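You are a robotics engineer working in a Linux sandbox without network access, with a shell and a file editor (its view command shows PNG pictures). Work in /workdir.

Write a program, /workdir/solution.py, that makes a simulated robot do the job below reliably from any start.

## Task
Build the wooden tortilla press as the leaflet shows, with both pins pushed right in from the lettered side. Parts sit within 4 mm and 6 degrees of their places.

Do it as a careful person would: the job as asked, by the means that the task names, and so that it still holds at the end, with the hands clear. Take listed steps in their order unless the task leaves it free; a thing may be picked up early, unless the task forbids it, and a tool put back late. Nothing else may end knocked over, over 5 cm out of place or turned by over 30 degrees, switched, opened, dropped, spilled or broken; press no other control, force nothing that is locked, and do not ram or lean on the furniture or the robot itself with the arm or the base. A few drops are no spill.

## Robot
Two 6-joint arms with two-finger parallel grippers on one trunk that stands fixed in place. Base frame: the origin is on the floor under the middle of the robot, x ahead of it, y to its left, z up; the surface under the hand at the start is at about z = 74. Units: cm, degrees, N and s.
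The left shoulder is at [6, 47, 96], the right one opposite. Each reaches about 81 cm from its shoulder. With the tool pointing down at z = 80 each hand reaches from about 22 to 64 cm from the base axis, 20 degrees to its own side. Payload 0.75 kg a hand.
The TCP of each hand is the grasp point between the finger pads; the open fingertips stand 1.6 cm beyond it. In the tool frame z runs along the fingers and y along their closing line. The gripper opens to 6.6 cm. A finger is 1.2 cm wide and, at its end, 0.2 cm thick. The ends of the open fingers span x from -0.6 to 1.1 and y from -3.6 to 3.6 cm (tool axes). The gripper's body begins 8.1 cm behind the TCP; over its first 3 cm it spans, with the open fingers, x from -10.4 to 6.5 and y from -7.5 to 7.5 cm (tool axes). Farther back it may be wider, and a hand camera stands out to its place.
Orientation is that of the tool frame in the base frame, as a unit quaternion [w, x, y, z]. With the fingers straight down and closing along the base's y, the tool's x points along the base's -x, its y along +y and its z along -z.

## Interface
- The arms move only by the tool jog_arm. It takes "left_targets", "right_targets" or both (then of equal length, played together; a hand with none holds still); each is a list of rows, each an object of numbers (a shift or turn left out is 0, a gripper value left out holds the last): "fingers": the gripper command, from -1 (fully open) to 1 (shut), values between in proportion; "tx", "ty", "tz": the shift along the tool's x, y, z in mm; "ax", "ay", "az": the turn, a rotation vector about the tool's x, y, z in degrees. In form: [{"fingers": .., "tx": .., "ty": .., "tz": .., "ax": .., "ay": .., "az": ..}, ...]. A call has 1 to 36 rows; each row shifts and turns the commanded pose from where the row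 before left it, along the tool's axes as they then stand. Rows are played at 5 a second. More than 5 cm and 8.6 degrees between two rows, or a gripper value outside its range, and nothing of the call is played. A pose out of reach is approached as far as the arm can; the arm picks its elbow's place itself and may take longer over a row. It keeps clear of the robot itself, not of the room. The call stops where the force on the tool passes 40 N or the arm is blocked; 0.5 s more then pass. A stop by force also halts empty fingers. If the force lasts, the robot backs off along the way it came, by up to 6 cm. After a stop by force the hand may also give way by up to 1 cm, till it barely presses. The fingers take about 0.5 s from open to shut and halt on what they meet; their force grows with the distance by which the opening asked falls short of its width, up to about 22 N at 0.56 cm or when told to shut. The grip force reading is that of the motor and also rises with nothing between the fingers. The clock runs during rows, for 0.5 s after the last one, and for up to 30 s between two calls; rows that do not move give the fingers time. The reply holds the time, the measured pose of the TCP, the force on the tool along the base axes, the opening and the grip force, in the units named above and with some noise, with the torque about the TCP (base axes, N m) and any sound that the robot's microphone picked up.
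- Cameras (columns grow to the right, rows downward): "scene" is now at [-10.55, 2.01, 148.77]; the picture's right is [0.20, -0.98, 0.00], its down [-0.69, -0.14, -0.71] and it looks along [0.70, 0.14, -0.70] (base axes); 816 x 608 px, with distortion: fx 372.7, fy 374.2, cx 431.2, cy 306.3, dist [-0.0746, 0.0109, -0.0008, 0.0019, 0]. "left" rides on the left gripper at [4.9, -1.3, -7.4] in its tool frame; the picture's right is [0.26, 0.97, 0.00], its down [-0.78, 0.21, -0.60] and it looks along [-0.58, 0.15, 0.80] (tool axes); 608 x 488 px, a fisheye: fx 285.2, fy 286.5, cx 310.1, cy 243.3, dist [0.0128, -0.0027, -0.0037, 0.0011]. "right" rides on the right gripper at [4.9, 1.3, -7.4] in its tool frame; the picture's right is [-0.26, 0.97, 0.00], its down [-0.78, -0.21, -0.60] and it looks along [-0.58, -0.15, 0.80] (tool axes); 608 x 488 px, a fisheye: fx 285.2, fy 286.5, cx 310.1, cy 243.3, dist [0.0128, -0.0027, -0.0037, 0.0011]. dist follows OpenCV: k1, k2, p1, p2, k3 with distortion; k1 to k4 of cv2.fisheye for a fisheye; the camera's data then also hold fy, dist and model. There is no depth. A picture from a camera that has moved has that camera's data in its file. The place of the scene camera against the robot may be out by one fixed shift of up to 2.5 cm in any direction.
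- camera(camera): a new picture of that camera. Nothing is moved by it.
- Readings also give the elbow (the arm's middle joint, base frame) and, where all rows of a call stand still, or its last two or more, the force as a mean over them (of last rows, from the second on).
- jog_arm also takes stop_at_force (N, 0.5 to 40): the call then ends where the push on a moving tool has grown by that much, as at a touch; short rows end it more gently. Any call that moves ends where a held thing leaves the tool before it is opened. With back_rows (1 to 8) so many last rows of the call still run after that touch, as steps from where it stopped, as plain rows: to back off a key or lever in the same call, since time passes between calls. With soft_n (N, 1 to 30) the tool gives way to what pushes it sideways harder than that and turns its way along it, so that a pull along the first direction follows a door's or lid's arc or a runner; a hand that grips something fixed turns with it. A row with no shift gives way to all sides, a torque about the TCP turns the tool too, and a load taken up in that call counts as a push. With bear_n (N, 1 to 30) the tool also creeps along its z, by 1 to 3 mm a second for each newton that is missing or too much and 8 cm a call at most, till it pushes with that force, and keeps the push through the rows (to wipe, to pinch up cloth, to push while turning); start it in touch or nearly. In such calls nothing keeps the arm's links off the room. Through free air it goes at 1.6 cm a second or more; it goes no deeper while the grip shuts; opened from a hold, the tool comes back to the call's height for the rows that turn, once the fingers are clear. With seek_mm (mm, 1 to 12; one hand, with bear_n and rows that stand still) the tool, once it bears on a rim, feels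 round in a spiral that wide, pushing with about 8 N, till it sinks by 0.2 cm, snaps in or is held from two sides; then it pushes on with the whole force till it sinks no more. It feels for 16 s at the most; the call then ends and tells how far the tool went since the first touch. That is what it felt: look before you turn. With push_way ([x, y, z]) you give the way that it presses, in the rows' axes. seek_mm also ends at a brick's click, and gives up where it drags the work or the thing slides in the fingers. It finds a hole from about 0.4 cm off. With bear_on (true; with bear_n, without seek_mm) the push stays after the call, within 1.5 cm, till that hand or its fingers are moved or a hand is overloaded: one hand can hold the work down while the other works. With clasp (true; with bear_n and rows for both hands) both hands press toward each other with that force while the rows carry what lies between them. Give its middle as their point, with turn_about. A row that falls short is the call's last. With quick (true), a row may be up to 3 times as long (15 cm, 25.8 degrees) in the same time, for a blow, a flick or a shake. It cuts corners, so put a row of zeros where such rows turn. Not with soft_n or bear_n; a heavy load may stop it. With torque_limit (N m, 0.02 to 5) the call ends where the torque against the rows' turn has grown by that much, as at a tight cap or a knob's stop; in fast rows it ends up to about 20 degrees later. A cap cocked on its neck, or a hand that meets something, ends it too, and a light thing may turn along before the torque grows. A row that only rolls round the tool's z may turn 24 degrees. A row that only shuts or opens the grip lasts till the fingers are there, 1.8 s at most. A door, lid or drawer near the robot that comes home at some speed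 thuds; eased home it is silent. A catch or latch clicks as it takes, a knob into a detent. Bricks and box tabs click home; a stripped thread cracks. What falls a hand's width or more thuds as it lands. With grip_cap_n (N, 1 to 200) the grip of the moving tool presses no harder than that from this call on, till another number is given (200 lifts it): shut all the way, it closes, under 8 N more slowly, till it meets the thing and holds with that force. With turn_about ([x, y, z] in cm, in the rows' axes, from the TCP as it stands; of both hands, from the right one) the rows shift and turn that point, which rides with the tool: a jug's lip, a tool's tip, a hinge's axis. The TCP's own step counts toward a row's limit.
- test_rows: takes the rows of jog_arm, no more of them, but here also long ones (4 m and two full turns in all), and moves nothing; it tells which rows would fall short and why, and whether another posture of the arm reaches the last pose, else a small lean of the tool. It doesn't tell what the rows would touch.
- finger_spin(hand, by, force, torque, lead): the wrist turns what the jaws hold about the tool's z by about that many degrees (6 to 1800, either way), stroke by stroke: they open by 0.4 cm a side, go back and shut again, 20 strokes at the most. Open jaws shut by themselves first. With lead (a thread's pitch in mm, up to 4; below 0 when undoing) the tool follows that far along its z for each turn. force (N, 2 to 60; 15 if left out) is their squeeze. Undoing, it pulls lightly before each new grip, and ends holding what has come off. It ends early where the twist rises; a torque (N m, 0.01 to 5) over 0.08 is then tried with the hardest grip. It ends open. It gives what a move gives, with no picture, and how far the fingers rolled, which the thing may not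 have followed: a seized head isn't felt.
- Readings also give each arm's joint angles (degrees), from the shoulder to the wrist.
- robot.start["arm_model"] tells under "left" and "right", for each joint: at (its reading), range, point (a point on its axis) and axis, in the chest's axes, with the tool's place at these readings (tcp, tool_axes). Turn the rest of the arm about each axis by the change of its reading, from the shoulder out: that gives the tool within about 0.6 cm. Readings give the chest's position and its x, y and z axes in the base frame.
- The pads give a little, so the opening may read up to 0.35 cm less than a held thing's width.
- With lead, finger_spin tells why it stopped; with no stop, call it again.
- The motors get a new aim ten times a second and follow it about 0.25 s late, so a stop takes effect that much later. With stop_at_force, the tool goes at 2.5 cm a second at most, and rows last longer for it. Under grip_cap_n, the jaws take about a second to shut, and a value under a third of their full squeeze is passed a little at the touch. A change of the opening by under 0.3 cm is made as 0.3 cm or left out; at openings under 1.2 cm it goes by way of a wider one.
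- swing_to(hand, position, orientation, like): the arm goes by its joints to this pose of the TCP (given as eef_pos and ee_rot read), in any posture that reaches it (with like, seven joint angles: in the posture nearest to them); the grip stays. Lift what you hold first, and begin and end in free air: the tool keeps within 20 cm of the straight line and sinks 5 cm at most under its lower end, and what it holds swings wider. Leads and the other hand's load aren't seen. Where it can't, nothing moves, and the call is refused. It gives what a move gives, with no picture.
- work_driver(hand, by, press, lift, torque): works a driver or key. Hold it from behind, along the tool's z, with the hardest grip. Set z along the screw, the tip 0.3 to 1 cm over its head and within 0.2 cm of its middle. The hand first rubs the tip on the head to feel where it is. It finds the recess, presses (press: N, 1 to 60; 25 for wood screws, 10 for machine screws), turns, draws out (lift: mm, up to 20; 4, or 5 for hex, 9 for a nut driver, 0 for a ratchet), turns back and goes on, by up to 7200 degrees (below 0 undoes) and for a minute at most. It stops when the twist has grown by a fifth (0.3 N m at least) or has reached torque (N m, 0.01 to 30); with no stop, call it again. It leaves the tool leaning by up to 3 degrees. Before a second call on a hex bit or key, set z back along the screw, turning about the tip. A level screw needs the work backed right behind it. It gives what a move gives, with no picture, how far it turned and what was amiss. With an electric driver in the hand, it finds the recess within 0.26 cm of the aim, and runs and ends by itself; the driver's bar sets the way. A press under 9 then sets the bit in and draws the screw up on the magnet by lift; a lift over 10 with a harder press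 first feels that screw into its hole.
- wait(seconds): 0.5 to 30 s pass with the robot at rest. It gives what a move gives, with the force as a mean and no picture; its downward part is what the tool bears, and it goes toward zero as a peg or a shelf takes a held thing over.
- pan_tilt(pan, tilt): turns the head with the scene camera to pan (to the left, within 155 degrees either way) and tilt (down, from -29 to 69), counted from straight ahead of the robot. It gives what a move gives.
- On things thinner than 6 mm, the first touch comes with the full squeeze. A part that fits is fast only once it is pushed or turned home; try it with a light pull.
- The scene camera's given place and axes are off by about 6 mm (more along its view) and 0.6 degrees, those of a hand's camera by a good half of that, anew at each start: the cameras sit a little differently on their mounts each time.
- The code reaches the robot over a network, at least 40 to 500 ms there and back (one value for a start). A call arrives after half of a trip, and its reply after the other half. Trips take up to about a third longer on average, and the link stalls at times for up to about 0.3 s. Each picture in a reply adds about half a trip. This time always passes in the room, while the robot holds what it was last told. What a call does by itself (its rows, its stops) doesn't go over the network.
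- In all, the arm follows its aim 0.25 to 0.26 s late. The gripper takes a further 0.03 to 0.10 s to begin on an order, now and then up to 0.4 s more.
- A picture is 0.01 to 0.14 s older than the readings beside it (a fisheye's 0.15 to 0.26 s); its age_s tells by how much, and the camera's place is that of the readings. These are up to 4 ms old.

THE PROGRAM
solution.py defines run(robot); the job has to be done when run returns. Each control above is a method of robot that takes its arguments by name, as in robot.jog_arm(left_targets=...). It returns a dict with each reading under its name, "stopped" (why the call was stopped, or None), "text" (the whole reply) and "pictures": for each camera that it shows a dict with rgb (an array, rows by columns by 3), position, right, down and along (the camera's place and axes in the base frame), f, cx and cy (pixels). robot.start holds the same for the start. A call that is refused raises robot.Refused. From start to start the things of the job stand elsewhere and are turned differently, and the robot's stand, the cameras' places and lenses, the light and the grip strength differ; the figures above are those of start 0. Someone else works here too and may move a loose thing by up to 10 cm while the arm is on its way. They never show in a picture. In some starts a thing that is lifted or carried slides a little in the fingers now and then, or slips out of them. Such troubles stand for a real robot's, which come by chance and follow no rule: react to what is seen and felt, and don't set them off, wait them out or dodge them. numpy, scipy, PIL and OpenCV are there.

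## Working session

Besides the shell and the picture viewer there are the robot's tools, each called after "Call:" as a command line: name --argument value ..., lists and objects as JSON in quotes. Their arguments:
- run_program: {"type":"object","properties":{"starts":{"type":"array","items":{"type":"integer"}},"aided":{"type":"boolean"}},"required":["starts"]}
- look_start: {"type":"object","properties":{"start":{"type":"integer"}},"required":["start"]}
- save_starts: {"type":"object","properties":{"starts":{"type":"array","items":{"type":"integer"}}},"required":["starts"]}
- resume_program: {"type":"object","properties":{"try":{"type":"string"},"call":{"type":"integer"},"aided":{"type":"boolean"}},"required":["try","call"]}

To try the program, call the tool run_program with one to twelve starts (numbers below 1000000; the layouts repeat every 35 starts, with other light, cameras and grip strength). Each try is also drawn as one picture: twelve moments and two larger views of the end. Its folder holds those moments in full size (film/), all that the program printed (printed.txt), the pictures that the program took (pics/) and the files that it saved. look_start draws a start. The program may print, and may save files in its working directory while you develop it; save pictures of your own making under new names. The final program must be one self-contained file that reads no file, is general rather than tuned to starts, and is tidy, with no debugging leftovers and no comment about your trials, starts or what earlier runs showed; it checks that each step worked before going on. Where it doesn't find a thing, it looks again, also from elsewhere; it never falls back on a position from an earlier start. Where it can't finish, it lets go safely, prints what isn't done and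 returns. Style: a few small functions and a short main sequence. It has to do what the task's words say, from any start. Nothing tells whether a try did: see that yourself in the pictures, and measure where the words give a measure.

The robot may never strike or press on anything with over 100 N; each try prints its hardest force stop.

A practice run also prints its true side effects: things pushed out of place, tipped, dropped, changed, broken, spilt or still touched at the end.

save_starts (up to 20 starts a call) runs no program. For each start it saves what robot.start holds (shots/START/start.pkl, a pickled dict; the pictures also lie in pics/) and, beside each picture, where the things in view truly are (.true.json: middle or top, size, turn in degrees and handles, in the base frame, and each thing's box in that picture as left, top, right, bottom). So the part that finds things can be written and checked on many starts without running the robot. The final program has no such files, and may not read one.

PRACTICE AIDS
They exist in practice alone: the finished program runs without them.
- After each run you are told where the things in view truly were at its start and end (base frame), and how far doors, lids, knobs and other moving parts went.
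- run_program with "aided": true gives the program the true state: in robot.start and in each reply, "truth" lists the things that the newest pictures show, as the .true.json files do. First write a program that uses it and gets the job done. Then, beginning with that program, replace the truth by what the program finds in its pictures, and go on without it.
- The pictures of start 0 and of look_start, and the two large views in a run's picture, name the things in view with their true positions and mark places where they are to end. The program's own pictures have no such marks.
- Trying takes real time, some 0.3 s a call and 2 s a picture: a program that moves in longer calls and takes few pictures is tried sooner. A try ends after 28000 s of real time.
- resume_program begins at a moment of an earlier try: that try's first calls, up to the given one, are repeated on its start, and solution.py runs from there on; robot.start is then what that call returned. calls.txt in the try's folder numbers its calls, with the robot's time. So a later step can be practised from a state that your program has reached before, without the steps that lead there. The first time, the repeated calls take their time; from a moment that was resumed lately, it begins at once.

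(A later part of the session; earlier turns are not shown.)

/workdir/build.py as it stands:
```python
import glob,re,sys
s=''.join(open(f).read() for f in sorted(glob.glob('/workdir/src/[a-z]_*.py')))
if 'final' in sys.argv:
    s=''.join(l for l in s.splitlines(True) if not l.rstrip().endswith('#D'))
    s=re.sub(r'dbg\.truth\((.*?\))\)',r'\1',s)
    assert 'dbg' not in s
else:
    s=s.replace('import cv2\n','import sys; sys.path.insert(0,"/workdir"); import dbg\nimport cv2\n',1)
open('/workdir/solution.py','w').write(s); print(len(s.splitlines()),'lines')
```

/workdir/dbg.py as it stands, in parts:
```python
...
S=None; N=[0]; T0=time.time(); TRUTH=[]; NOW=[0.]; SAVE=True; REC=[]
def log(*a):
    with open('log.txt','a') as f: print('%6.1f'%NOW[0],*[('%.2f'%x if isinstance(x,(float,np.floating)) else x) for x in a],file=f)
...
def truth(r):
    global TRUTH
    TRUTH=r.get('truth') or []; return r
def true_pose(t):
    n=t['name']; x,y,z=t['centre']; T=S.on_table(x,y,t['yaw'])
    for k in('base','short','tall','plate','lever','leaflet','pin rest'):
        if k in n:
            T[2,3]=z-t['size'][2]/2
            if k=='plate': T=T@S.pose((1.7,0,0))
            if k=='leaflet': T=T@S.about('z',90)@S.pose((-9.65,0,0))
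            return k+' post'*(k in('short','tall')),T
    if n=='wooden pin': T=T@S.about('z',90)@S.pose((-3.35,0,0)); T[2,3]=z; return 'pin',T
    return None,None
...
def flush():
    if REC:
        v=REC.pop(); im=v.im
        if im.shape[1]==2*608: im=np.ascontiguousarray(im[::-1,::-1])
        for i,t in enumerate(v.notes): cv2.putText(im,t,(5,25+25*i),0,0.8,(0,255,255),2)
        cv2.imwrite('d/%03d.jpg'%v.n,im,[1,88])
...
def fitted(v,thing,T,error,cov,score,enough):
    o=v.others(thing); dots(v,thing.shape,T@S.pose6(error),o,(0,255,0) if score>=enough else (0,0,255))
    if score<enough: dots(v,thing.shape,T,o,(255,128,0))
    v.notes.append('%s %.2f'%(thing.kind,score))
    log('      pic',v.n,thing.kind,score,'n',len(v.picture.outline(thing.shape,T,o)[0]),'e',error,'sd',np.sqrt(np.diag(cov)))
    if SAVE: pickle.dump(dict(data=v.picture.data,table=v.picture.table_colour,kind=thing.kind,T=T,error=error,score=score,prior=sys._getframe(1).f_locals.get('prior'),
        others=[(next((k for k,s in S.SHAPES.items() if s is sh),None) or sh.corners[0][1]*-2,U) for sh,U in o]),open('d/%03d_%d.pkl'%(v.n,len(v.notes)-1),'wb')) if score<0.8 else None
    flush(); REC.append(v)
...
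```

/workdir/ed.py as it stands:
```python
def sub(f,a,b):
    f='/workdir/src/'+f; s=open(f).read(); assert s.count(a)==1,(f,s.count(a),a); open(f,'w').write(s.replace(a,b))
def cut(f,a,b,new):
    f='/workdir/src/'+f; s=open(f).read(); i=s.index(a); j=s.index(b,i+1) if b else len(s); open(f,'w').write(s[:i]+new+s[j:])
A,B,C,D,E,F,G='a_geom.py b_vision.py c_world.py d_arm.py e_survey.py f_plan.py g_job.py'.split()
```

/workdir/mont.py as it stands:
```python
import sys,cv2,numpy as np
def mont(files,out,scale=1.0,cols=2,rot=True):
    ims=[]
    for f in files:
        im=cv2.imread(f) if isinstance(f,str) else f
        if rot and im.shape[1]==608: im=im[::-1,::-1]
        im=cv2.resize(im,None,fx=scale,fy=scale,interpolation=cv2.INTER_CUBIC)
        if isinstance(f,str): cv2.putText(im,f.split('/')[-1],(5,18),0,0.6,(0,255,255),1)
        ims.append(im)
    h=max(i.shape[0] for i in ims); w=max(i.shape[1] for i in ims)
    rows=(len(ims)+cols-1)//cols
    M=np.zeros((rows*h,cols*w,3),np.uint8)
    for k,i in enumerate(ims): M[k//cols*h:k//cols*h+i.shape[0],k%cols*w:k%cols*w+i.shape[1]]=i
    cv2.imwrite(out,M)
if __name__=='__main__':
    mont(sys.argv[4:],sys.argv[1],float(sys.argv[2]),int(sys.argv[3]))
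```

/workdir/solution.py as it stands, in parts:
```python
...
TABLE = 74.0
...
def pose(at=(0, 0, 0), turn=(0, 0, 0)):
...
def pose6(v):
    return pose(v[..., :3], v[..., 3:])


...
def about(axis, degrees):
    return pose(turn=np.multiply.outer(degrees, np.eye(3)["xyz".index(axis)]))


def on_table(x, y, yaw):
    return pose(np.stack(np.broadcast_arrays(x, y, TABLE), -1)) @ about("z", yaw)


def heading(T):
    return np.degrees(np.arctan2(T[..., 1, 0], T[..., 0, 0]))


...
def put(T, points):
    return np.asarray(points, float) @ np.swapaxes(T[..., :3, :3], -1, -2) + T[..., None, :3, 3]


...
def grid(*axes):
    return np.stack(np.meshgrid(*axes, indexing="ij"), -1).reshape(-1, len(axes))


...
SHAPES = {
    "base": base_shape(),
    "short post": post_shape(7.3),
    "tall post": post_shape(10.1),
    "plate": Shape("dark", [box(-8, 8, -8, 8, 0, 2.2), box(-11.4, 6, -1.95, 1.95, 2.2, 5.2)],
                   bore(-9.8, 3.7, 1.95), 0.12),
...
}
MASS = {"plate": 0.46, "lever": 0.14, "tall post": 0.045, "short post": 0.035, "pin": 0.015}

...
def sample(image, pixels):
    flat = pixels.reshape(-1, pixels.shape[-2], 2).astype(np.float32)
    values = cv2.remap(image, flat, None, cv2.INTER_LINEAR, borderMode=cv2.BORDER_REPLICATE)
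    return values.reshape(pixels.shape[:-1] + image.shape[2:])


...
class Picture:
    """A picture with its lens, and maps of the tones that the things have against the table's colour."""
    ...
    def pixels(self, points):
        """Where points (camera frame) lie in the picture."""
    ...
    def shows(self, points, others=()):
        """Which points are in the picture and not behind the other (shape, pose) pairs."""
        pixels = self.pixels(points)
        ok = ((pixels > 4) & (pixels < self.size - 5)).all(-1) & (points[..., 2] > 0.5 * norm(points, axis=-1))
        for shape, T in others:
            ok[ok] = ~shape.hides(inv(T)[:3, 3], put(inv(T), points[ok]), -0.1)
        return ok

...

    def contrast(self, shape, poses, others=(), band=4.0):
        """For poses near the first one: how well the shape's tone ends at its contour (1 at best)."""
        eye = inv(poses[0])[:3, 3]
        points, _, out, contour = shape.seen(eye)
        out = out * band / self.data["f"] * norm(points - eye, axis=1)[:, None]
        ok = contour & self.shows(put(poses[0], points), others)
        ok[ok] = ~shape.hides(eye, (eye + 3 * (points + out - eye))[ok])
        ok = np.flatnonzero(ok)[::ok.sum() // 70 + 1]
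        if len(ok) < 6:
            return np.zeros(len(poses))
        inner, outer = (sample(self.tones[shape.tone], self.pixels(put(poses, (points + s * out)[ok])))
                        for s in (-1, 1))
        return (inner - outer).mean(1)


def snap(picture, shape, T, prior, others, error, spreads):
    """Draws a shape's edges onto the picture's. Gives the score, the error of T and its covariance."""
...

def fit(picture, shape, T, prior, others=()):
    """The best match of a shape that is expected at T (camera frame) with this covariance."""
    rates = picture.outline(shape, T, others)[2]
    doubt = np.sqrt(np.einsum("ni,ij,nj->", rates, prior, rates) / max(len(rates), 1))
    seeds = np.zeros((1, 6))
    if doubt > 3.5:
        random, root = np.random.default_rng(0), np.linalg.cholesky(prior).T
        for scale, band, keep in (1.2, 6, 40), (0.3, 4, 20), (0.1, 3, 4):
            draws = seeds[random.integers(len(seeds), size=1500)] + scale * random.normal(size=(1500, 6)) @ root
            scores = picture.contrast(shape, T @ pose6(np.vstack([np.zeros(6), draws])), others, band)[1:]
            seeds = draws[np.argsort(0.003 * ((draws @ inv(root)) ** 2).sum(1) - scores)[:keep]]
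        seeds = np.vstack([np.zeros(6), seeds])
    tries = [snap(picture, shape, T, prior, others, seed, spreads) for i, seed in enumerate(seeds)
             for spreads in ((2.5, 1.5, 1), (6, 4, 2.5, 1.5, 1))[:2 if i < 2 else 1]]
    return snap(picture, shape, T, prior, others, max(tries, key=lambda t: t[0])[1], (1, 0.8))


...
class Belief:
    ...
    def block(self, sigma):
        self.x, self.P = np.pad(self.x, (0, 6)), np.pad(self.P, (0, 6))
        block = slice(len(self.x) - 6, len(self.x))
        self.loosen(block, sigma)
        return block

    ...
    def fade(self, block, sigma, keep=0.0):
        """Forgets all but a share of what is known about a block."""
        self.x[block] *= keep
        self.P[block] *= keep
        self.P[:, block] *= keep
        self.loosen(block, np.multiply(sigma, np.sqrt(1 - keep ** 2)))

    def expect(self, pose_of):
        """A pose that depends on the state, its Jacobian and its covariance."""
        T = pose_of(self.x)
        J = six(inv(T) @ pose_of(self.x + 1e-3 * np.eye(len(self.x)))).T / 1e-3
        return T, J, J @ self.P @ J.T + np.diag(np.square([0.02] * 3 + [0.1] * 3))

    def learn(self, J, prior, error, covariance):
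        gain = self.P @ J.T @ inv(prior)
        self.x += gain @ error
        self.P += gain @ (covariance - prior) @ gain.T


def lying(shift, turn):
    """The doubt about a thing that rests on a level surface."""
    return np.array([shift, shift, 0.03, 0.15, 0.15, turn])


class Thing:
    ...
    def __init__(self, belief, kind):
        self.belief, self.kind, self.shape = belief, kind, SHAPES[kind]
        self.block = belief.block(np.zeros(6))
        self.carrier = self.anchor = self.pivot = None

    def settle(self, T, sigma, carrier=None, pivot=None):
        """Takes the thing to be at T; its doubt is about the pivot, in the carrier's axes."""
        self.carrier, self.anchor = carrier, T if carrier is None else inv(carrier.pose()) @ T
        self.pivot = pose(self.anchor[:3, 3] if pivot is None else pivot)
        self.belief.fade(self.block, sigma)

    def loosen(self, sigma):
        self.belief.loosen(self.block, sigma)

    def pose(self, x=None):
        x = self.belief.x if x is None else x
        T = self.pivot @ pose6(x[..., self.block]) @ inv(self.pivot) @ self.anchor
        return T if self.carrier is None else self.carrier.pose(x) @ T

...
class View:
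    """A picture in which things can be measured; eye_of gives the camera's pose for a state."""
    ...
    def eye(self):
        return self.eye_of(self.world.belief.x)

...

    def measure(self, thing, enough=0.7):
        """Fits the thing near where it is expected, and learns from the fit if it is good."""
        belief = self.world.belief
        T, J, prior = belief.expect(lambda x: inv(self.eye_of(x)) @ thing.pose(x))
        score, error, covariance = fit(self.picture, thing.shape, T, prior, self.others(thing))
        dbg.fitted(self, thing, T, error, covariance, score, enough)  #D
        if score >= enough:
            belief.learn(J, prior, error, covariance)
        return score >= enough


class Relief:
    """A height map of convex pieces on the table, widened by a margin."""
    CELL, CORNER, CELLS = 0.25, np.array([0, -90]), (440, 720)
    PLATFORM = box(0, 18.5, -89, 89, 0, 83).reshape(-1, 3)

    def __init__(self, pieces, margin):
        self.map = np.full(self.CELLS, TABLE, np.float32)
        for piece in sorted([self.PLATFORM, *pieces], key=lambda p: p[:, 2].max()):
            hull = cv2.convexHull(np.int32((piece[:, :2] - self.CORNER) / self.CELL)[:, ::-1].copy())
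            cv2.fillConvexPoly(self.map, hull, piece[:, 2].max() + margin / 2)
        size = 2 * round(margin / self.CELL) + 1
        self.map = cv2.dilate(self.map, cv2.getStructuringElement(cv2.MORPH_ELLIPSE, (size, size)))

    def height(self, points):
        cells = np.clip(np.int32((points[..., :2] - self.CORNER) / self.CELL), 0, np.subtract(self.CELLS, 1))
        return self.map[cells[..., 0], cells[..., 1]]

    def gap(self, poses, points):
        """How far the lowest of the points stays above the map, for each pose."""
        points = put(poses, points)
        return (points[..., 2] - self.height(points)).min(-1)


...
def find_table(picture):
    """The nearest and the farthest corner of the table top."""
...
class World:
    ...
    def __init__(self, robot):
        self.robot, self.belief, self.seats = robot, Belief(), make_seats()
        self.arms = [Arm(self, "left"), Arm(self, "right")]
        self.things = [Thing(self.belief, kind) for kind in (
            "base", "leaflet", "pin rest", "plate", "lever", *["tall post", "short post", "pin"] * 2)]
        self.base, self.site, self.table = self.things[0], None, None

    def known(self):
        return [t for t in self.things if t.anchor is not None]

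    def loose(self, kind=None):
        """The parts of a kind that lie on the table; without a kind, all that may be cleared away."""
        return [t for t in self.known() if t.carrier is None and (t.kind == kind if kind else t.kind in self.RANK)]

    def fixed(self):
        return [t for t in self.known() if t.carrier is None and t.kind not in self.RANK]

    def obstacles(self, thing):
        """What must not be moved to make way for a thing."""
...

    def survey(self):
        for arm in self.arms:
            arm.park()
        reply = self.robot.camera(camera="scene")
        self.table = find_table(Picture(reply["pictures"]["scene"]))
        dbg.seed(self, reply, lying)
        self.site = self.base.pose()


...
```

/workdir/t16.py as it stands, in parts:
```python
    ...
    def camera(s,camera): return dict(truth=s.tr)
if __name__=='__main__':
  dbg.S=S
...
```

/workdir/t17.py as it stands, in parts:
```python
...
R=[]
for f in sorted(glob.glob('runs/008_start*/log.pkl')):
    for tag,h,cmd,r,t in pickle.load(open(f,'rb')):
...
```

View /workdir/tmp/v.jpg

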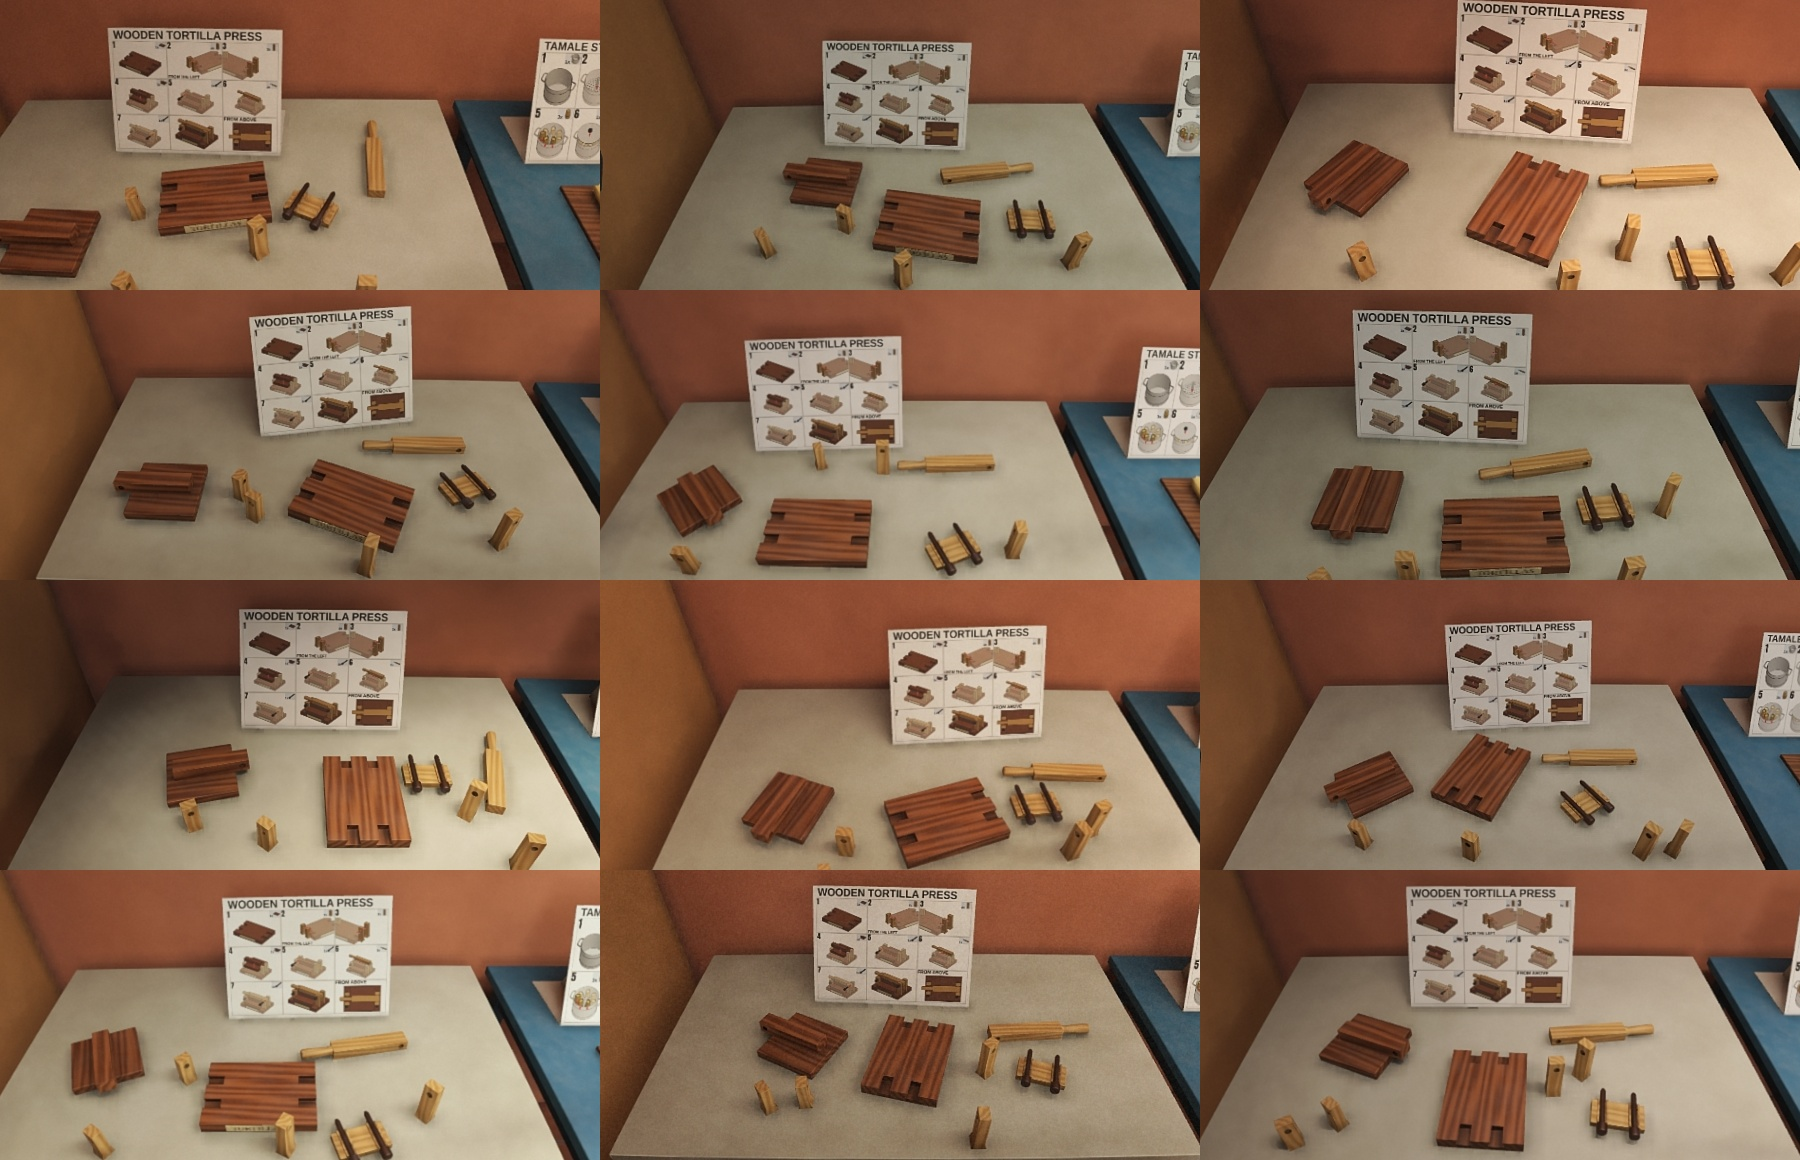

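```bash
cd /workdir; cp -r src tmp/src_016; cat > e1.py <<'E'
from ed import *
sub(A,'''MASS = {''','''SIDEWAYS = about("x", [90, -90])
RESTS = {kind: [np.eye(4)] for kind in SHAPES} | {
    "lever": [np.eye(4), pose((0, 1.3, 1.95), (90, 0, 0))],
    "pin": [pose((0, 0, 2.2)), pose((0, 0, 1.1), (0, 3.4, 0))],
    **{kind: [np.eye(4), pose((0, 0, 1.6), (0, 90, 0)), pose((0, 0, 1.6), (90 + tilt, 0, 0))]
       for kind, tilt in (("short post", 3.9), ("tall post", 2.8))}}
MASS = {'''.replace('SIDEWAYS = about("x", [90, -90])\n',''))
sub(B,'''    def contrast(self, shape, poses, others=(), band=4.0):''','''    def blank(self, shape, T):
        """Takes a thing that is known off the map of its tone."""
        for piece in shape.pieces:
            corners = cv2.convexHull(np.int32(self.pixels(put(T, piece)).round()))
            cv2.fillConvexPoly(self.tones[shape.tone], corners, 0)

    def contrast(self, shape, poses, others=(), band=4.0):''')
sub(B,'''def fit(picture, shape, T, prior, others=()):''','''def fit(picture, shape, T, prior, others=(), wide=True):''')
sub(B,'''    if doubt > 3.5:''','''    if wide and doubt > 3.5:''')
sub(C,'''        self.carrier = self.anchor = self.pivot = None
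''','''        self.carrier = self.anchor = self.pivot = None
        self.lost = True
''')
sub(C,'''        self.belief.fade(self.block, sigma)

    def loosen''','''        self.belief.fade(self.block, sigma)
        self.lost = False

    def loosen''')
cut(C,'''    def measure(self''','''

class Relief''','''    def measure(self, thing, doubt=np.zeros(6), enough=0.7, wide=True):
        """Fits a thing near where it is expected, allowing for some more doubt; learns from a good fit."""
        belief, before = self.world.belief, self.world.belief.P.copy()
        thing.loosen(doubt)
        T, J, prior = belief.expect(lambda x: inv(self.eye_of(x)) @ thing.pose(x))
        score, error, covariance = fit(self.picture, thing.shape, T, prior, self.others(thing), wide)
        dbg.fitted(self, thing, T, error, covariance, score, enough)  #D
        if score < enough:
            belief.P = before
            return False
        belief.learn(J, prior, error, covariance)
        return True
''')
sub(E,'if t.anchor is not None]','if not t.lost and not getattr(t.carrier, "lost", False)]')
sub(E,'''        self.base, self.site, self.table = self.things[0], None, None
''','''        self.base, self.site, self.table = self.things[0], None, None
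        self.head = self.belief.block([1.5, 1.5, 1.5, 0.5, 0.5, 0.5])

    def look(self, pan):
        """A view from the scene camera."""
        self.robot.pan_tilt(pan=pan, tilt=48)
        picture = Picture(dbg.truth(self.robot.camera(camera="scene"))["pictures"]["scene"])
        self.belief.loosen(self.head, [0.1, 0.1, 0.1, 0.05, 0.05, 0.05])
        if self.table is None:
            self.table = find_table(picture)
        return View(self, picture, lambda x: pose(x[..., self.head][..., :3]) @ picture.pose
                    @ pose(turn=x[..., self.head][..., 3:]))
''')
cut(E,'''    def survey(self):''',None,'''
def candidates(view, thing, rest):
    """The spots of the table at which a thing, lying in this way, best matches its tone."""
    picture, shape, to_eye = view.picture, thing.shape, inv(view.eye())
    middle = put(rest, [shape.middle])[0]
    cells, found = grid(*(np.arange(*ends) for ends in view.world.table.T + (-3, 4)), [0]), []
    middles = put(to_eye, cells + (0, 0, TABLE + middle[2]))
    ok = sample(cv2.blur(picture.tones[shape.tone], (5, 5)), picture.pixels(middles)) > 0.35
    ok[ok] = picture.shows(middles[ok], view.others(thing))
    for tile in np.unique(cells[ok] // 15, axis=0):
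        here = ok & (cells // 15 == tile).all(1)
        band = (0.5 if thing.kind == "pin" else 0.9) * picture.data["f"] / norm(middles[here][0])
        for yaw in range(0, 360, 12):
            poses = on_table(*cells[here, :2].T, yaw) @ pose(-middle * (1, 1, 0)) @ rest
            scores = picture.contrast(shape, to_eye @ poses, band=band)
            found.append((scores.max(), poses[scores.argmax()]))
    return [T for _, T in sorted(found, key=lambda f: -f[0])[:8]]


def match(view, thing, T):
    """Draws a thing onto the picture from a rough pose on the table: how well it then fits, and its pose."""
    to_eye, others, axes = inv(view.eye()), view.others(thing), np.kron(np.eye(2), T[:3, :3])
    prior = axes.T @ np.diag(np.square(lying(0.8, 8))) @ axes
    edges, error, _ = snap(view.picture, thing.shape, to_eye @ T, prior, others, np.zeros(6), (2.5, 1.5, 1))
    T = T @ pose6(error)
    tone = view.picture.contrast(thing.shape, (to_eye @ T)[None], others, 2)[0]
    return (edges + tone) / 2, T


def find(view, thing):
    """Searches the whole table for a thing."""
    best = [(score - 0.05 * min(i, 1), T) for i, rest in enumerate(RESTS[thing.kind])
            for score, T in (match(view, thing, T) for T in candidates(view, thing, rest))]
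    score, T = max(best, key=lambda b: b[0], default=(0, None))
    dbg.found(view, thing, best)  #D
    if score > 0.5:
        thing.settle(T, lying(5, 10))
        thing.lost = not view.measure(thing, enough=0.5, wide=False)
''')
E
python3 e1.py; python3 build.py; cat >> dbg.py <<'E'
def nearest_truth(kind,T):
    best=None
    for t in TRUTH:
        k,U=true_pose(t)
        if k==kind:
            m=S.SHAPES[k].middle; d=(S.put(T,[m])-S.put(U,[m]))[0]; a=S.heading(T)-S.heading(U); per=180 if k in('base','pin rest') or 'post' in k else 360
            r=np.r_[d,(a+per/2)%per-per/2]
            if best is None or np.linalg.norm(d)<np.linalg.norm(best[:3]): best=r
    return best
def found(view,thing,best):
    if not best: return log('  find',thing.kind,'nothing')
    best=sorted(best,key=lambda b:-b[0]); m=thing.shape.middle; p=lambda T:S.put(T,[m])[0]
    far=[b[0] for b in best if np.linalg.norm(p(b[1])-p(best[0][1]))>3]
    log('  find',thing.kind,best[0][0],'next',far[0] if far else 0.,'at',np.round(p(best[0][1]),1),'up %.1f'%best[0][1][2,2],'yaw %.0f'%S.heading(best[0][1]),'err',nearest_truth(thing.kind,best[0][1]))
E
cat > t34.py <<'E'
import pickle,sys,os,time,numpy as np,glob
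import solution as S, dbg
from multiprocessing import Pool
def cases():
    for s in range(35,47):
        d=pickle.load(open(f'/workdir/runs/017_start{s}/scene.pkl','rb'))
        yield f'{s}a',d['start'],d['scene']; yield f'{s}b',d['start'],d['scene2']
    for f in sorted(glob.glob('/workdir/runs/008_start*')):
        s=f.split('start')[-1]; L=pickle.load(open(f+'/log.pkl','rb'))
        r=[x for x in L if x[0]=='scene'][0] if isinstance(L[0],tuple) else [x for x in L if x['tag']=='scene'][0]
        yield f'{s}c',pickle.load(open(f'/workdir/shots/{s}/start.pkl','rb')),(r[1] if isinstance(r,tuple) else r)
def one(c):
    name,st,r=c; os.makedirs(f'/workdir/tmp/sv/{name}/d',exist_ok=True); os.chdir(f'/workdir/tmp/sv/{name}'); open('log.txt','w'); dbg.S=S; dbg.SAVE=False; dbg.N[0]=0
    class R:
        start=st
        def pan_tilt(**k): pass
        def camera(**k): return r
    w=S.World(R); t=time.time(); v=w.look(0)
    for th in w.things:
        S.find(v,th)
        if not th.lost: v.picture.blank(th.shape,np.linalg.inv(v.eye())@th.pose())
    dbg.flush()
    out=f'{name} {time.time()-t:.0f}s '
    for th in w.things:
        e=None if th.lost else dbg.nearest_truth(th.kind,th.pose())
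        out+=th.kind[:5]+(' LOST' if th.lost else ' ?' if e is None else ' %.1f/%.0f'%(np.linalg.norm(e[:3]),e[3]))+' | '
    return out
if __name__=='__main__':
    cs=[c for c in cases() if len(sys.argv)<2 or c[0] in sys.argv]
    with Pool(os.cpu_count()) as p:
        for o in p.imap(one,cs): print(o,flush=True)
E
nproc; python3 - <<'E'
import pickle
L=pickle.load(open('/workdir/runs/008_start1/log.pkl','rb')); print(type(L),type(L[0]), L[0].keys() if isinstance(L[0],dict) else L[0][0])
E
```

```text
1371 lines
2
<class 'list'> <class 'tuple'> swing
```

```bash
cd /workdir; python3 - <<'E'
import pickle
L=pickle.load(open('/workdir/runs/008_start1/log.pkl','rb')); x=[x for x in L if x[0]=='scene'][0]; print([type(y) for y in x],[list(y.keys()) for y in x if isinstance(y,dict)])
E
export OMP_NUM_THREADS=1 OPENBLAS_NUM_THREADS=1; time python3 t34.py 35a 38b; cat tmp/sv/38b/log.txt | cut -c1-200
```

```text
[<class 'str'>, <class 'str'>, <class 'dict'>, <class 'dict'>, <class 'float'>] [['left', 'right'], ['stopped', 'text', 'taken', 'truth', 'pictures']]
35a 13s base 2.5/1 | leafl ? | pin r ? | plate 2.4/1 | lever 2.5/-0 | tall  2.2/2 | short 2.2/0 | pin 2.3/0 | tall  2.3/-1 | short 2.3/2 | pin 2.3/0 | 
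38b 12s base 1.7/-0 | leafl ? | pin r 1.5/-0 | plate 2.2/-1 | lever 1.6/-1 | tall  1.5/-2 | short 2.1/-0 | pin 1.4/-1 | tall  1.8/-3 | short 2.0/-2 | pin 44.1/151 | 
   0.0 left mount 0.90 [ 0.24 -0.13 -0.25 -0.06 -0.01  0.07]
   0.0 right mount 0.90 [ 0.01 -0.03  0.05  0.06  0.   -0.06]
   0.0   find base 0.82 next 0.31 at [ 51.5 -11.2  75.4] up 1.0 yaw -114 err [ 1.34 -0.1  -0.02 -0.39]
   0.0       pic 0 base 0.92 n 519 e [-0.1   0.45 -0.57  0.06  0.2   0.14] sd [0.03 0.11 0.13 0.21 0.26 0.2 ]
   0.0   find leaflet 0.91 next 0.55 at [85.8 -8.8 87.3] up 1.0 yaw 10 err None
   0.0       pic 0 leaflet 0.90 n 188 e [ 0.03 -0.02 -0.04 -0.47  0.24 -0.6 ] sd [0.13 0.06 0.08 0.22 0.28 0.4 ]
   0.0   find pin rest 0.81 next 0.66 at [ 56.6 -37.9  74.8] up 1.0 yaw -66 err [1.43 0.03 0.05 0.36]
   0.0       pic 0 pin rest 0.80 n 159 e [ 0.09  0.02 -0.13  0.14  0.22 -0.56] sd [0.13 0.1  0.15 0.29 0.24 0.54]
   0.0   find plate 0.91 next 0.69 at [55.7 32.9 76.6] up 1.0 yaw -92 err [ 2.33 -0.19  0.   -1.05]
   0.0       pic 0 plate 0.83 n 501 e [-0.13  0.1  -0.13 -0.13 -0.   -0.04] sd [0.05 0.11 0.11 0.2  0.18 0.21]
   0.0   find lever 0.95 next 0.71 at [ 71.1 -28.5  75.3] up 1.0 yaw -90 err [ 1.5  -0.41 -0.01 -1.45]
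   0.0       pic 0 lever 0.89 n 294 e [ 0.02  0.16 -0.14  0.11  0.35  0.37] sd [0.05 0.1  0.09 0.25 0.2  0.31]
   0.0   find tall post 0.94 next 0.81 at [ 41.6 -41.7  79. ] up 1.0 yaw 118 err [ 1.44 -0.21  0.05 -1.61]
   0.0       pic 0 tall post 0.91 n 209 e [-0.06 -0.04 -0.06 -0.1   0.    0.11] sd [0.13 0.07 0.14 0.19 0.2  0.83]
   0.0   find short post 0.82 next 0.80 at [49.1 10.2 77.6] up 1.0 yaw -125 err [ 2.08 -0.16  0.05 -3.42]
   0.0       pic 0 short post 0.88 n 176 e [-0.05 -0.01  0.   -0.01 -0.02  3.23] sd [0.07 0.08 0.1  0.21 0.22 1.33]
   0.0   find pin 0.85 next 0.78 at [ 57.8 -41.2  76.2] up 1.0 yaw 23 err [ 1.37 -0.41 -0.   -0.8 ]
   0.0       pic 0 pin 0.92 n 124 e [ 0.   -0.03 -0.02  0.01 -0.01  0.03] sd [0.09 0.11 0.12 0.21 0.23 0.62]
   0.0   find tall post 0.89 next 0.79 at [ 35.6 -12.9  79.1] up 1.0 yaw -26 err [ 1.78 -0.09  0.05 -2.2 ]
   0.0       pic 0 tall post 0.91 n 169 e [ 0.01  0.01 -0.02  0.16 -0.   -0.47] sd [0.1  0.04 0.12 0.18 0.21 1.06]
   0.0   find short post 0.92 next 0.72 at [55.  13.8 77.6] up 1.0 yaw 149 err [ 2.01 -0.2   0.05 -3.04]
   0.0       pic 0 short post 0.89 n 156 e [-0.01 -0.02 -0.02  0.02  0.03  0.65] sd [0.08 0.08 0.09 0.21 0.21 1.4 ]
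   0.0   find pin 0.78 next 0.73 at [ 91.5 -67.8  76.2] up 1.0 yaw 176 err [ 35.06 -27.02   0.   151.54]
   0.0       pic 0 pin 0.63 n 126 e [ 0.09 -0.11  0.04  0.02  0.03 -0.82] sd [0.24 0.13 0.14 0.21 0.22 0.76]
real	0m13.638s
user	0m24.771s
sys	0m0.362s
```

```bash
cd /workdir; python3 - <<'E'
from ed import *
sub(E,'view.world.table.T + (-3, 4)','view.world.table.T')
E
python3 build.py; sed -i 's/(r\[1\] if isinstance(r,tuple) else r)/r[3]/' t34.py; export OMP_NUM_THREADS=1 OPENBLAS_NUM_THREADS=1; time python3 t34.py
```

```text
1371 lines
35a 10s base 2.5/1 | leafl ? | pin r ? | plate 2.4/1 | lever 2.5/-0 | tall  2.2/2 | short 2.2/0 | pin 2.3/0 | tall  2.3/-1 | short 2.3/2 | pin 2.3/0 | 
35b 10s base 2.3/1 | leafl ? | pin r ? | plate 2.2/1 | lever 2.4/-0 | tall  2.1/-3 | short 2.0/-0 | pin 2.2/0 | tall  2.1/-1 | short 2.1/2 | pin 2.2/0 | 
36a 11s base 1.7/0 | leafl ? | pin r 1.9/0 | plate 1.3/1 | lever 1.9/1 | tall  1.8/0 | short 1.6/1 | pin 1.8/-1 | tall  1.8/-0 | short 1.5/-1 | pin 1.9/-1 | 
36b 11s base 1.8/0 | leafl ? | pin r 2.0/-1 | plate 1.5/0 | lever 2.0/1 | tall  1.9/-0 | short 1.8/1 | pin 2.0/-1 | tall  1.9/0 | short 1.7/0 | pin 2.1/-1 | 
37a 9s base 1.8/-0 | leafl ? | pin r 1.9/-1 | plate 1.9/-1 | lever 2.2/-1 | tall  1.9/1 | short 1.7/-1 | pin 1.9/-0 | tall  1.9/1 | short 1.7/0 | pin 1.9/-0 | 
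37b 9s base 1.7/-0 | leafl ? | pin r 1.8/-1 | plate 1.7/-1 | lever 2.0/-1 | tall  1.8/1 | short 1.6/0 | pin 1.8/0 | tall  1.7/1 | short 1.6/-0 | pin 1.8/-0 | 
38a 8s base 1.7/-0 | leafl ? | pin r 1.5/-0 | plate 2.2/-1 | lever 1.6/-1 | tall  1.5/-2 | short 2.1/0 | pin 1.4/-1 | tall  1.8/-3 | short 2.1/-2 | pin 1.5/-1 | 
38b 9s base 1.7/-0 | leafl ? | pin r 1.5/-0 | plate 2.2/-1 | lever 1.6/-1 | tall  1.5/-2 | short 2.1/-0 | pin 1.5/-1 | tall  1.8/-3 | short 2.0/-2 | pin 1.5/-1 | 
39a 12s base 2.0/0 | leafl ? | pin r ? | plate 1.8/0 | lever 1.8/-0 | tall  2.0/-1 | short 1.7/0 | pin 40.3/-22 | tall  1.8/-0 | short 2.0/-0 | pin 33.4/156 | 
39b 12s base 2.2/0 | leafl ? | pin r ? | plate 2.1/0 | lever 2.2/-0 | tall  2.1/0 | short 2.3/-0 | pin 2.3/0 | tall  2.3/-1 | short 2.1/1 | pin 2.3/1 | 
40a 10s base 1.2/1 | leafl ? | pin r ? | plate 1.1/0 | lever 1.2/0 | tall  1.4/0 | short 1.2/1 | pin 1.2/-0 | tall  1.3/0 | short 1.3/-1 | pin 1.3/0 | 
40b 10s base 1.2/1 | leafl ? | pin r ? | plate 1.1/0 | lever 1.1/1 | tall  1.3/1 | short 1.2/0 | pin 1.2/0 | tall  1.4/0 | short 1.3/0 | pin 1.5/176 | 
41a 11s base 1.9/0 | leafl LOST | pin r ? | plate 1.7/0 | lever 1.9/-1 | tall  1.9/-0 | short 1.8/-1 | pin 27.7/7 | tall  1.9/4 | short 1.6/-1 | pin 29.6/-2 | 
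41b 11s base 1.9/0 | leafl LOST | pin r ? | plate 1.6/0 | lever 1.9/-1 | tall  1.9/-1 | short 1.8/-1 | pin 28.6/-3 | tall  1.9/2 | short 1.6/0 | pin 28.3/7 | 
42a 11s base 1.5/0 | leafl ? | pin r 1.6/-1 | plate 1.3/-1 | lever 1.6/-0 | tall  1.7/1 | short 1.4/1 | pin 1.6/-1 | tall  1.9/-61 | short 1.4/-1 | pin 28.2/-98 | 
42b 10s base 1.3/0 | leafl ? | pin r 1.4/-1 | plate 1.2/-1 | lever 1.5/-0 | tall  1.5/2 | short 1.2/1 | pin 1.4/-0 | tall  1.7/-63 | short 1.3/-1 | pin 1.5/-178 | 
43a 10s base 2.1/-0 | leafl ? | pin r ? | plate 2.2/-0 | lever 2.0/0 | tall  1.9/3 | short 2.0/2 | pin 1.9/-0 | tall  1.8/-0 | short 2.1/-0 | pin 1.9/0 | 
43b 10s base 1.9/-0 | leafl ? | pin r ? | plate 2.0/-0 | lever 1.8/-0 | tall  1.8/4 | short 1.8/1 | pin 1.8/-0 | tall  1.7/2 | short 1.9/-1 | pin 38.7/-28 | 
44a 11s base 1.5/0 | leafl ? | pin r ? | plate 1.6/0 | lever 1.6/0 | tall  1.4/2 | short 1.7/-1 | pin 1.4/0 | tall  1.4/-0 | short 1.6/-1 | pin 44.6/-12 | 
44b 10s base 1.2/1 | leafl ? | pin r ? | plate 1.1/-0 | lever 1.2/0 | tall  1.1/1 | short 1.3/-1 | pin 1.2/0 | tall  1.1/-1 | short 1.2/-0 | pin 1.2/0 | 
45a 11s base 2.1/-0 | leafl ? | pin r 2.3/1 | plate 2.1/0 | lever 2.2/1 | tall  2.2/-0 | short 2.1/-1 | pin 2.2/0 | tall  2.0/-63 | short 2.0/-0 | pin 2.3/0 | 
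45b 12s base 2.5/-0 | leafl ? | pin r 2.6/0 | plate 2.6/-0 | lever 2.6/1 | tall  2.5/0 | short 2.5/-0 | pin 2.5/0 | tall  2.3/69 | short 2.4/1 | pin 2.6/0 | 
46a 9s base 1.2/0 | leafl ? | pin r ? | plate 1.1/-0 | lever 1.1/0 | tall  1.3/-1 | short 1.2/-0 | pin 1.4/-0 | tall  1.4/23 | short 1.2/5 | pin 38.7/-175 | 
46b 8s base 1.3/0 | leafl ? | pin r ? | plate 1.2/-0 | lever 1.3/1 | tall  1.3/1 | short 1.3/-0 | pin 1.5/-0 | tall  1.4/0 | short 1.3/5 | pin 1.5/0 | 
1c 8s base 2.1/1 | leafl ? | pin r 2.2/-0 | plate 2.1/1 | lever 1.9/1 | tall  2.5/1 | short 2.1/2 | pin 2.2/-0 | tall  2.2/0 | short 2.2/0 | pin 49.4/179 | 
12c 10s base 1.6/0 | leafl LOST | pin r ? | plate 1.6/1 | lever 1.1/1 | tall  1.3/1 | short 1.4/0 | pin 1.3/0 | tall  1.4/0 | short 1.9/6 | pin 1.3/1 | 
13c 7s base 1.4/-1 | leafl ? | pin r 1.1/-1 | plate 1.7/-1 | lever 0.6/-0 | tall  1.2/-0 | short 1.5/0 | pin 1.1/-1 | tall  6.0/52 | short 1.6/-1 | pin 1.2/-1 | 
16c 9s base 2.1/0 | leafl ? | pin r ? | plate 2.4/0 | lever 2.0/1 | tall  2.1/2 | short 2.3/-0 | pin 29.3/15 | tall  2.0/1 | short 2.1/4 | pin 1.8/0 | 
17c 9s base 1.8/1 | leafl LOST | pin r 2.1/2 | plate 2.1/1 | lever 1.7/2 | tall  1.8/1 | short 2.1/1 | pin 2.2/1 | tall  2.1/1 | short 2.1/-0 | pin 48.4/171 | 
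2c 7s base 1.9/-0 | leafl ? | pin r 1.8/-1 | plate 2.3/-1 | lever 2.0/-1 | tall  1.7/1 | short 1.8/-2 | pin 1.8/-0 | tall  1.8/1 | short 2.1/-1 | pin 1.8/-0 | 
20c 8s base 1.7/0 | leafl ? | pin r ? | plate 1.7/-0 | lever 1.3/-0 | tall  1.5/-2 | short 1.7/-0 | pin 1.5/-0 | tall  1.6/-1 | short 1.7/-1 | pin 1.5/-0 | 
29c 7s base 2.1/1 | leafl ? | pin r 2.5/-0 | plate 1.9/0 | lever 2.4/0 | tall  2.5/2 | short 2.0/1 | pin 29.3/169 | tall  2.2/-1 | short 1.9/1 | pin 51.1/-2 | 
3c 7s base 2.6/1 | leafl ? | pin r 2.8/0 | plate 2.6/-0 | lever 2.8/-0 | tall  2.8/-1 | short 2.7/0 | pin 2.8/0 | tall  2.6/-2 | short 2.6/-1 | pin 2.8/0 | 
5c 8s base 1.5/1 | leafl ? | pin r ? | plate 1.8/1 | lever 1.4/1 | tall  1.5/-0 | short 1.7/0 | pin 27.1/-120 | tall  1.3/1 | short 1.6/0 | pin 44.8/-101 | 
7c 7s base 1.6/1 | leafl ? | pin r 1.4/0 | plate 1.8/-0 | lever 1.2/0 | tall  1.4/3 | short 1.7/2 | pin 1.4/0 | tall  1.1/-60 | short 1.8/-0 | pin 1.4/0 | 
9c 9s base 1.4/-0 | leafl LOST | pin r ? | plate 1.2/-1 | lever 1.4/-0 | tall  1.5/1 | short 1.3/-2 | pin 1.3/-1 | tall  1.3/-1 | short 1.3/-1 | pin 1.4/-0 | 
real	2m55.824s
user	5m35.849s
sys	0m0.967s
```

```bash
cd /workdir; for c in 39a 41a 42a 43b 44a 46a 1c 16c 29c 5c 40b; do echo $c; grep -h -A1 "find pin [0-9]" tmp/sv/$c/log.txt | grep -v '^--' | cut -c8-120 | sed 's/ e \[.*//' | tr -s ' ' | paste - - ; done; grep -h "find leaflet" tmp/sv/*/log.txt | cut -c8-90 | tr -s ' '; grep "find tall" tmp/sv/13c/log.txt
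```

```text
39a
 find pin 0.89 next 0.88 at [ 59.8 -46.9 76.2] up 1.0 yaw -0 err [ 24.3 -32.53 -0. -23.11]	 pic 0 pin 0.81 n 123
 find pin 0.88 next 0.82 at [ 29.3 -47.1 76.2] up 1.0 yaw 180 err [ -6.16 -32.74 0. 156.95]	 pic 0 pin 0.78 n 129
41a
 find pin 0.70 next 0.70 at [ 58.4 -61.2 76.2] up 1.0 yaw 7 err [ -0.66 -27.6 -0. 7.63]	 pic 0 pin 0.71 n 130
 find pin 0.66 next 0.65 at [ 66.3 -61.4 76.2] up 1.0 yaw 6 err [ 7.25 -27.79 -0. 6.99]	 pic 0 pin 0.64 n 100
42a
 find pin 0.90 next 0.87 at [ 47.6 -34.9 76.2] up 1.0 yaw 6 err [-1.59 0.05 -0. -0.59]	 pic 0 pin 0.94 n 129
 find pin 0.86 next 0.82 at [ 20.2 -28.4 76.2] up 1.0 yaw -90 err [-28.2 0.21 0. -97.39]	 pic 0 pin 0.82 n 125
43b
 find pin 0.88 next 0.57 at [ 45.4 -17.9 76.2] up 1.0 yaw 34 err [-1.62 -0.71 -0. -0.13]	 pic 0 pin 0.95 n 123
 find pin 0.83 next 0.81 at [ 67. -57.5 76.2] up 1.0 yaw 6 err [ 16.5 -35.05 0. -28.3 ]	 pic 0 pin 0.83 n 129
44a
 find pin 0.90 next 0.82 at [34.8 -8.3 76.2] up 1.0 yaw 17 err [ 0.79 1.25 -0. 0.14]	 pic 0 pin 0.93 n 127
 find pin 0.81 next 0.80 at [ 63.7 -50.6 76.2] up 1.0 yaw 5 err [ 27.83 -34.94 -0. -12.09]	 pic 0 pin 0.79 n 126
46a
 find pin 0.89 next 0.72 at [ 41.1 -26.9 76.2] up 1.0 yaw -11 err [-0.02 -1.38 -0. -0.09]	 pic 0 pin 0.94 n 125
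 find pin 0.74 next 0.72 at [ 61.4 -58.3 76.2] up 1.0 yaw 174 err [ 20.33 -32.78 0. -174.69]	 pic 0 pin 0.72 n 128
1c
 find pin 0.89 next 0.76 at [ 45.7 -31.1 76.2] up 1.0 yaw -2 err [ 0.15 -2.32 -0. -0.47]	 pic 0 pin 0.94 n 127
 find pin 0.74 next 0.61 at [ 85.8 -64.3 76.2] up 1.0 yaw 178 err [ 40.46 -29.09 -0. 179.89]	 pic 0 pin 0.68 n 125
16c
 find pin 0.88 next 0.87 at [ 62.4 -50.5 76.2] up 1.0 yaw 1 err [ 16.1 -24.68 -0. 19.3 ]	 pic 0 pin 0.76 n 123
 find pin 0.87 next 0.84 at [ 45.7 -24.1 76.2] up 1.0 yaw -18 err [-0.6 1.67 -0. 0.26]	 pic 0 pin 0.94 n 123
29c
 find pin 0.67 next 0.66 at [ 57.7 -63.3 76.2] up 1.0 yaw 173 err [ 11.13 -26.68 0. 167.02]	 pic 0 pin 0.65 n 128
 find pin 0.65 next 0.64 at [ 90. -63.2 76.2] up 1.0 yaw 4 err [ 43.37 -26.58 0. -2.41]	 pic 0 pin 0.64 n 124
5c
 find pin 0.53 next 0.53 at [71.1 0.2 76.2] up 1.0 yaw -97 err [ 21.08 17.39 0. -103.93]	 pic 0 pin 0.57 n 114
 find pin 0.53 next 0.51 at [ 93.8 -38.1 76.2] up 1.0 yaw -96 err [ 43.14 -14.49 -0. -102.67]	 pic 0 pin 0.62 n 122
40b
 find pin 0.88 next 0.58 at [ 50.7 -24.9 76.2] up 1.0 yaw 7 err [ 0.02 -1.27 -0. 0.27]	 pic 0 pin 0.94 n 128
 find pin 0.64 next 0.60 at [ 49.6 -18.5 76.2] up 1.0 yaw -166 err [ -0.4 -1.31 -0. -173.14]	 pic 0 pin 0.75 n 125
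 find leaflet 0.49 next 0.27 at [79.6 0.6 87.3] up 1.0 yaw 13 err None
 find leaflet 0.83 next 0.41 at [81.1 -1.3 87.3] up 1.0 yaw -4 err None
 find leaflet 0.80 next 0.45 at [81. 2.9 87.3] up 1.0 yaw -2 err None
 find leaflet 0.20 next 0.18 at [ 91.3 -27.3 87.3] up 1.0 yaw 123 err None
 find leaflet 0.85 next 0.44 at [81.3 -0.1 87.3] up 1.0 yaw -2 err None
 find leaflet 0.74 next 0.57 at [76.7 10.1 87.2] up 1.0 yaw -12 err None
 find leaflet 0.57 next 0.33 at [84.2 3.1 87.3] up 1.0 yaw 2 err None
 find leaflet 0.75 next 0.46 at [83.7 -9.8 87.3] up 1.0 yaw -4 err None
 find leaflet 0.55 next 0.41 at [79.4 25.5 87.3] up 1.0 yaw -2 err None
 find leaflet 0.52 next 0.36 at [80.4 25.5 87.3] up 1.0 yaw -2 err None
 find leaflet 0.85 next 0.50 at [83.2 2.7 87.3] up 1.0 yaw -3 err None
 find leaflet 0.86 next 0.44 at [83.5 2.3 87.3] up 1.0 yaw -3 err None
 find leaflet 0.54 next 0.35 at [ 84.9 -11. 87.3] up 1.0 yaw -5 err None
 find leaflet 0.55 next 0.32 at [ 83.7 -11. 87.3] up 1.0 yaw -3 err None
 find leaflet 0.91 next 0.58 at [85.8 -8.8 87.3] up 1.0 yaw 10 err None
 find leaflet 0.91 next 0.55 at [85.8 -8.8 87.3] up 1.0 yaw 10 err None
 find leaflet 0.56 next 0.34 at [78.8 20.8 87.3] up 1.0 yaw 5 err None
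 find leaflet 0.54 next 0.37 at [78.7 20.7 87.3] up 1.0 yaw 4 err None
 find leaflet 0.86 next 0.58 at [87.1 -7.6 87.3] up 1.0 yaw 10 err None
 find leaflet 0.72 next 0.42 at [79.3 14.7 87.2] up 1.0 yaw -4 err None
 find leaflet 0.73 next 0.42 at [79.4 14.7 87.2] up 1.0 yaw -4 err None
 find leaflet 0.33 next 0.32 at [ 82.1 -10.3 87.3] up 1.0 yaw 1 err None
 find leaflet 0.32 next 0.31 at [95.8 -3. 87.3] up 1.0 yaw -178 err None
 find leaflet 0.90 next 0.59 at [ 77.5 -18. 87.2] up 1.0 yaw 5 err None
 find leaflet 0.91 next 0.56 at [ 77.9 -18. 87.3] up 1.0 yaw 5 err None
 find leaflet 0.65 next 0.38 at [84.4 -5.5 87.3] up 1.0 yaw 5 err None
 find leaflet 0.64 next 0.43 at [84.5 -5.6 87.3] up 1.0 yaw 5 err None
 find leaflet 0.74 next 0.44 at [81.3 -1.4 87.3] up 1.0 yaw 2 err None
 find leaflet 0.71 next 0.41 at [81.1 -1.4 87.3] up 1.0 yaw 2 err None
 find leaflet 0.86 next 0.45 at [86.9 2.1 87.3] up 1.0 yaw -3 err None
 find leaflet 0.88 next 0.46 at [86.9 2.1 87.3] up 1.0 yaw -3 err None
 find leaflet 0.50 next 0.33 at [85.8 2.9 87.3] up 1.0 yaw 2 err None
 find leaflet 0.53 next 0.28 at [85.4 3. 87.3] up 1.0 yaw 0 err None
 find leaflet 0.54 next 0.28 at [80.1 15.2 87.3] up 1.0 yaw -2 err None
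 find leaflet 0.81 next 0.57 at [ 77.9 -17.2 87.3] up 1.0 yaw 5 err None
 find leaflet nothing
   0.0   find tall post 0.95 next 0.77 at [ 38.7 -23.3  79. ] up 1.0 yaw -19 err [ 1.07 -0.62  0.05 -0.65]
   0.0   find tall post 0.69 next 0.66 at [ 62.4 -29.   75.4] up -0.0 yaw 72 err [ 4.31 -2.06 -3.65 51.06]
```

```bash
cd /workdir; python3 - <<'E'
import cv2,pickle,numpy as np,solution as S
from mont import mont
ims=[]
for s,k in((41,'scene'),(39,'scene')):
    r=pickle.load(open(f'runs/017_start{s}/scene.pkl','rb'))[k]; p=S.Picture(r['pictures']['scene'])
    ims.append(np.ascontiguousarray(p.data['rgb'][100:450,150:750,::-1])); t=p.tones
    ims.append(np.uint8(255*np.dstack([t['paper'],t['light'],t['dark']]))[100:450,150:750].copy())
mont(ims,'tmp/v.jpg',1.5,2,False)
E
```

```text
(no output)
```

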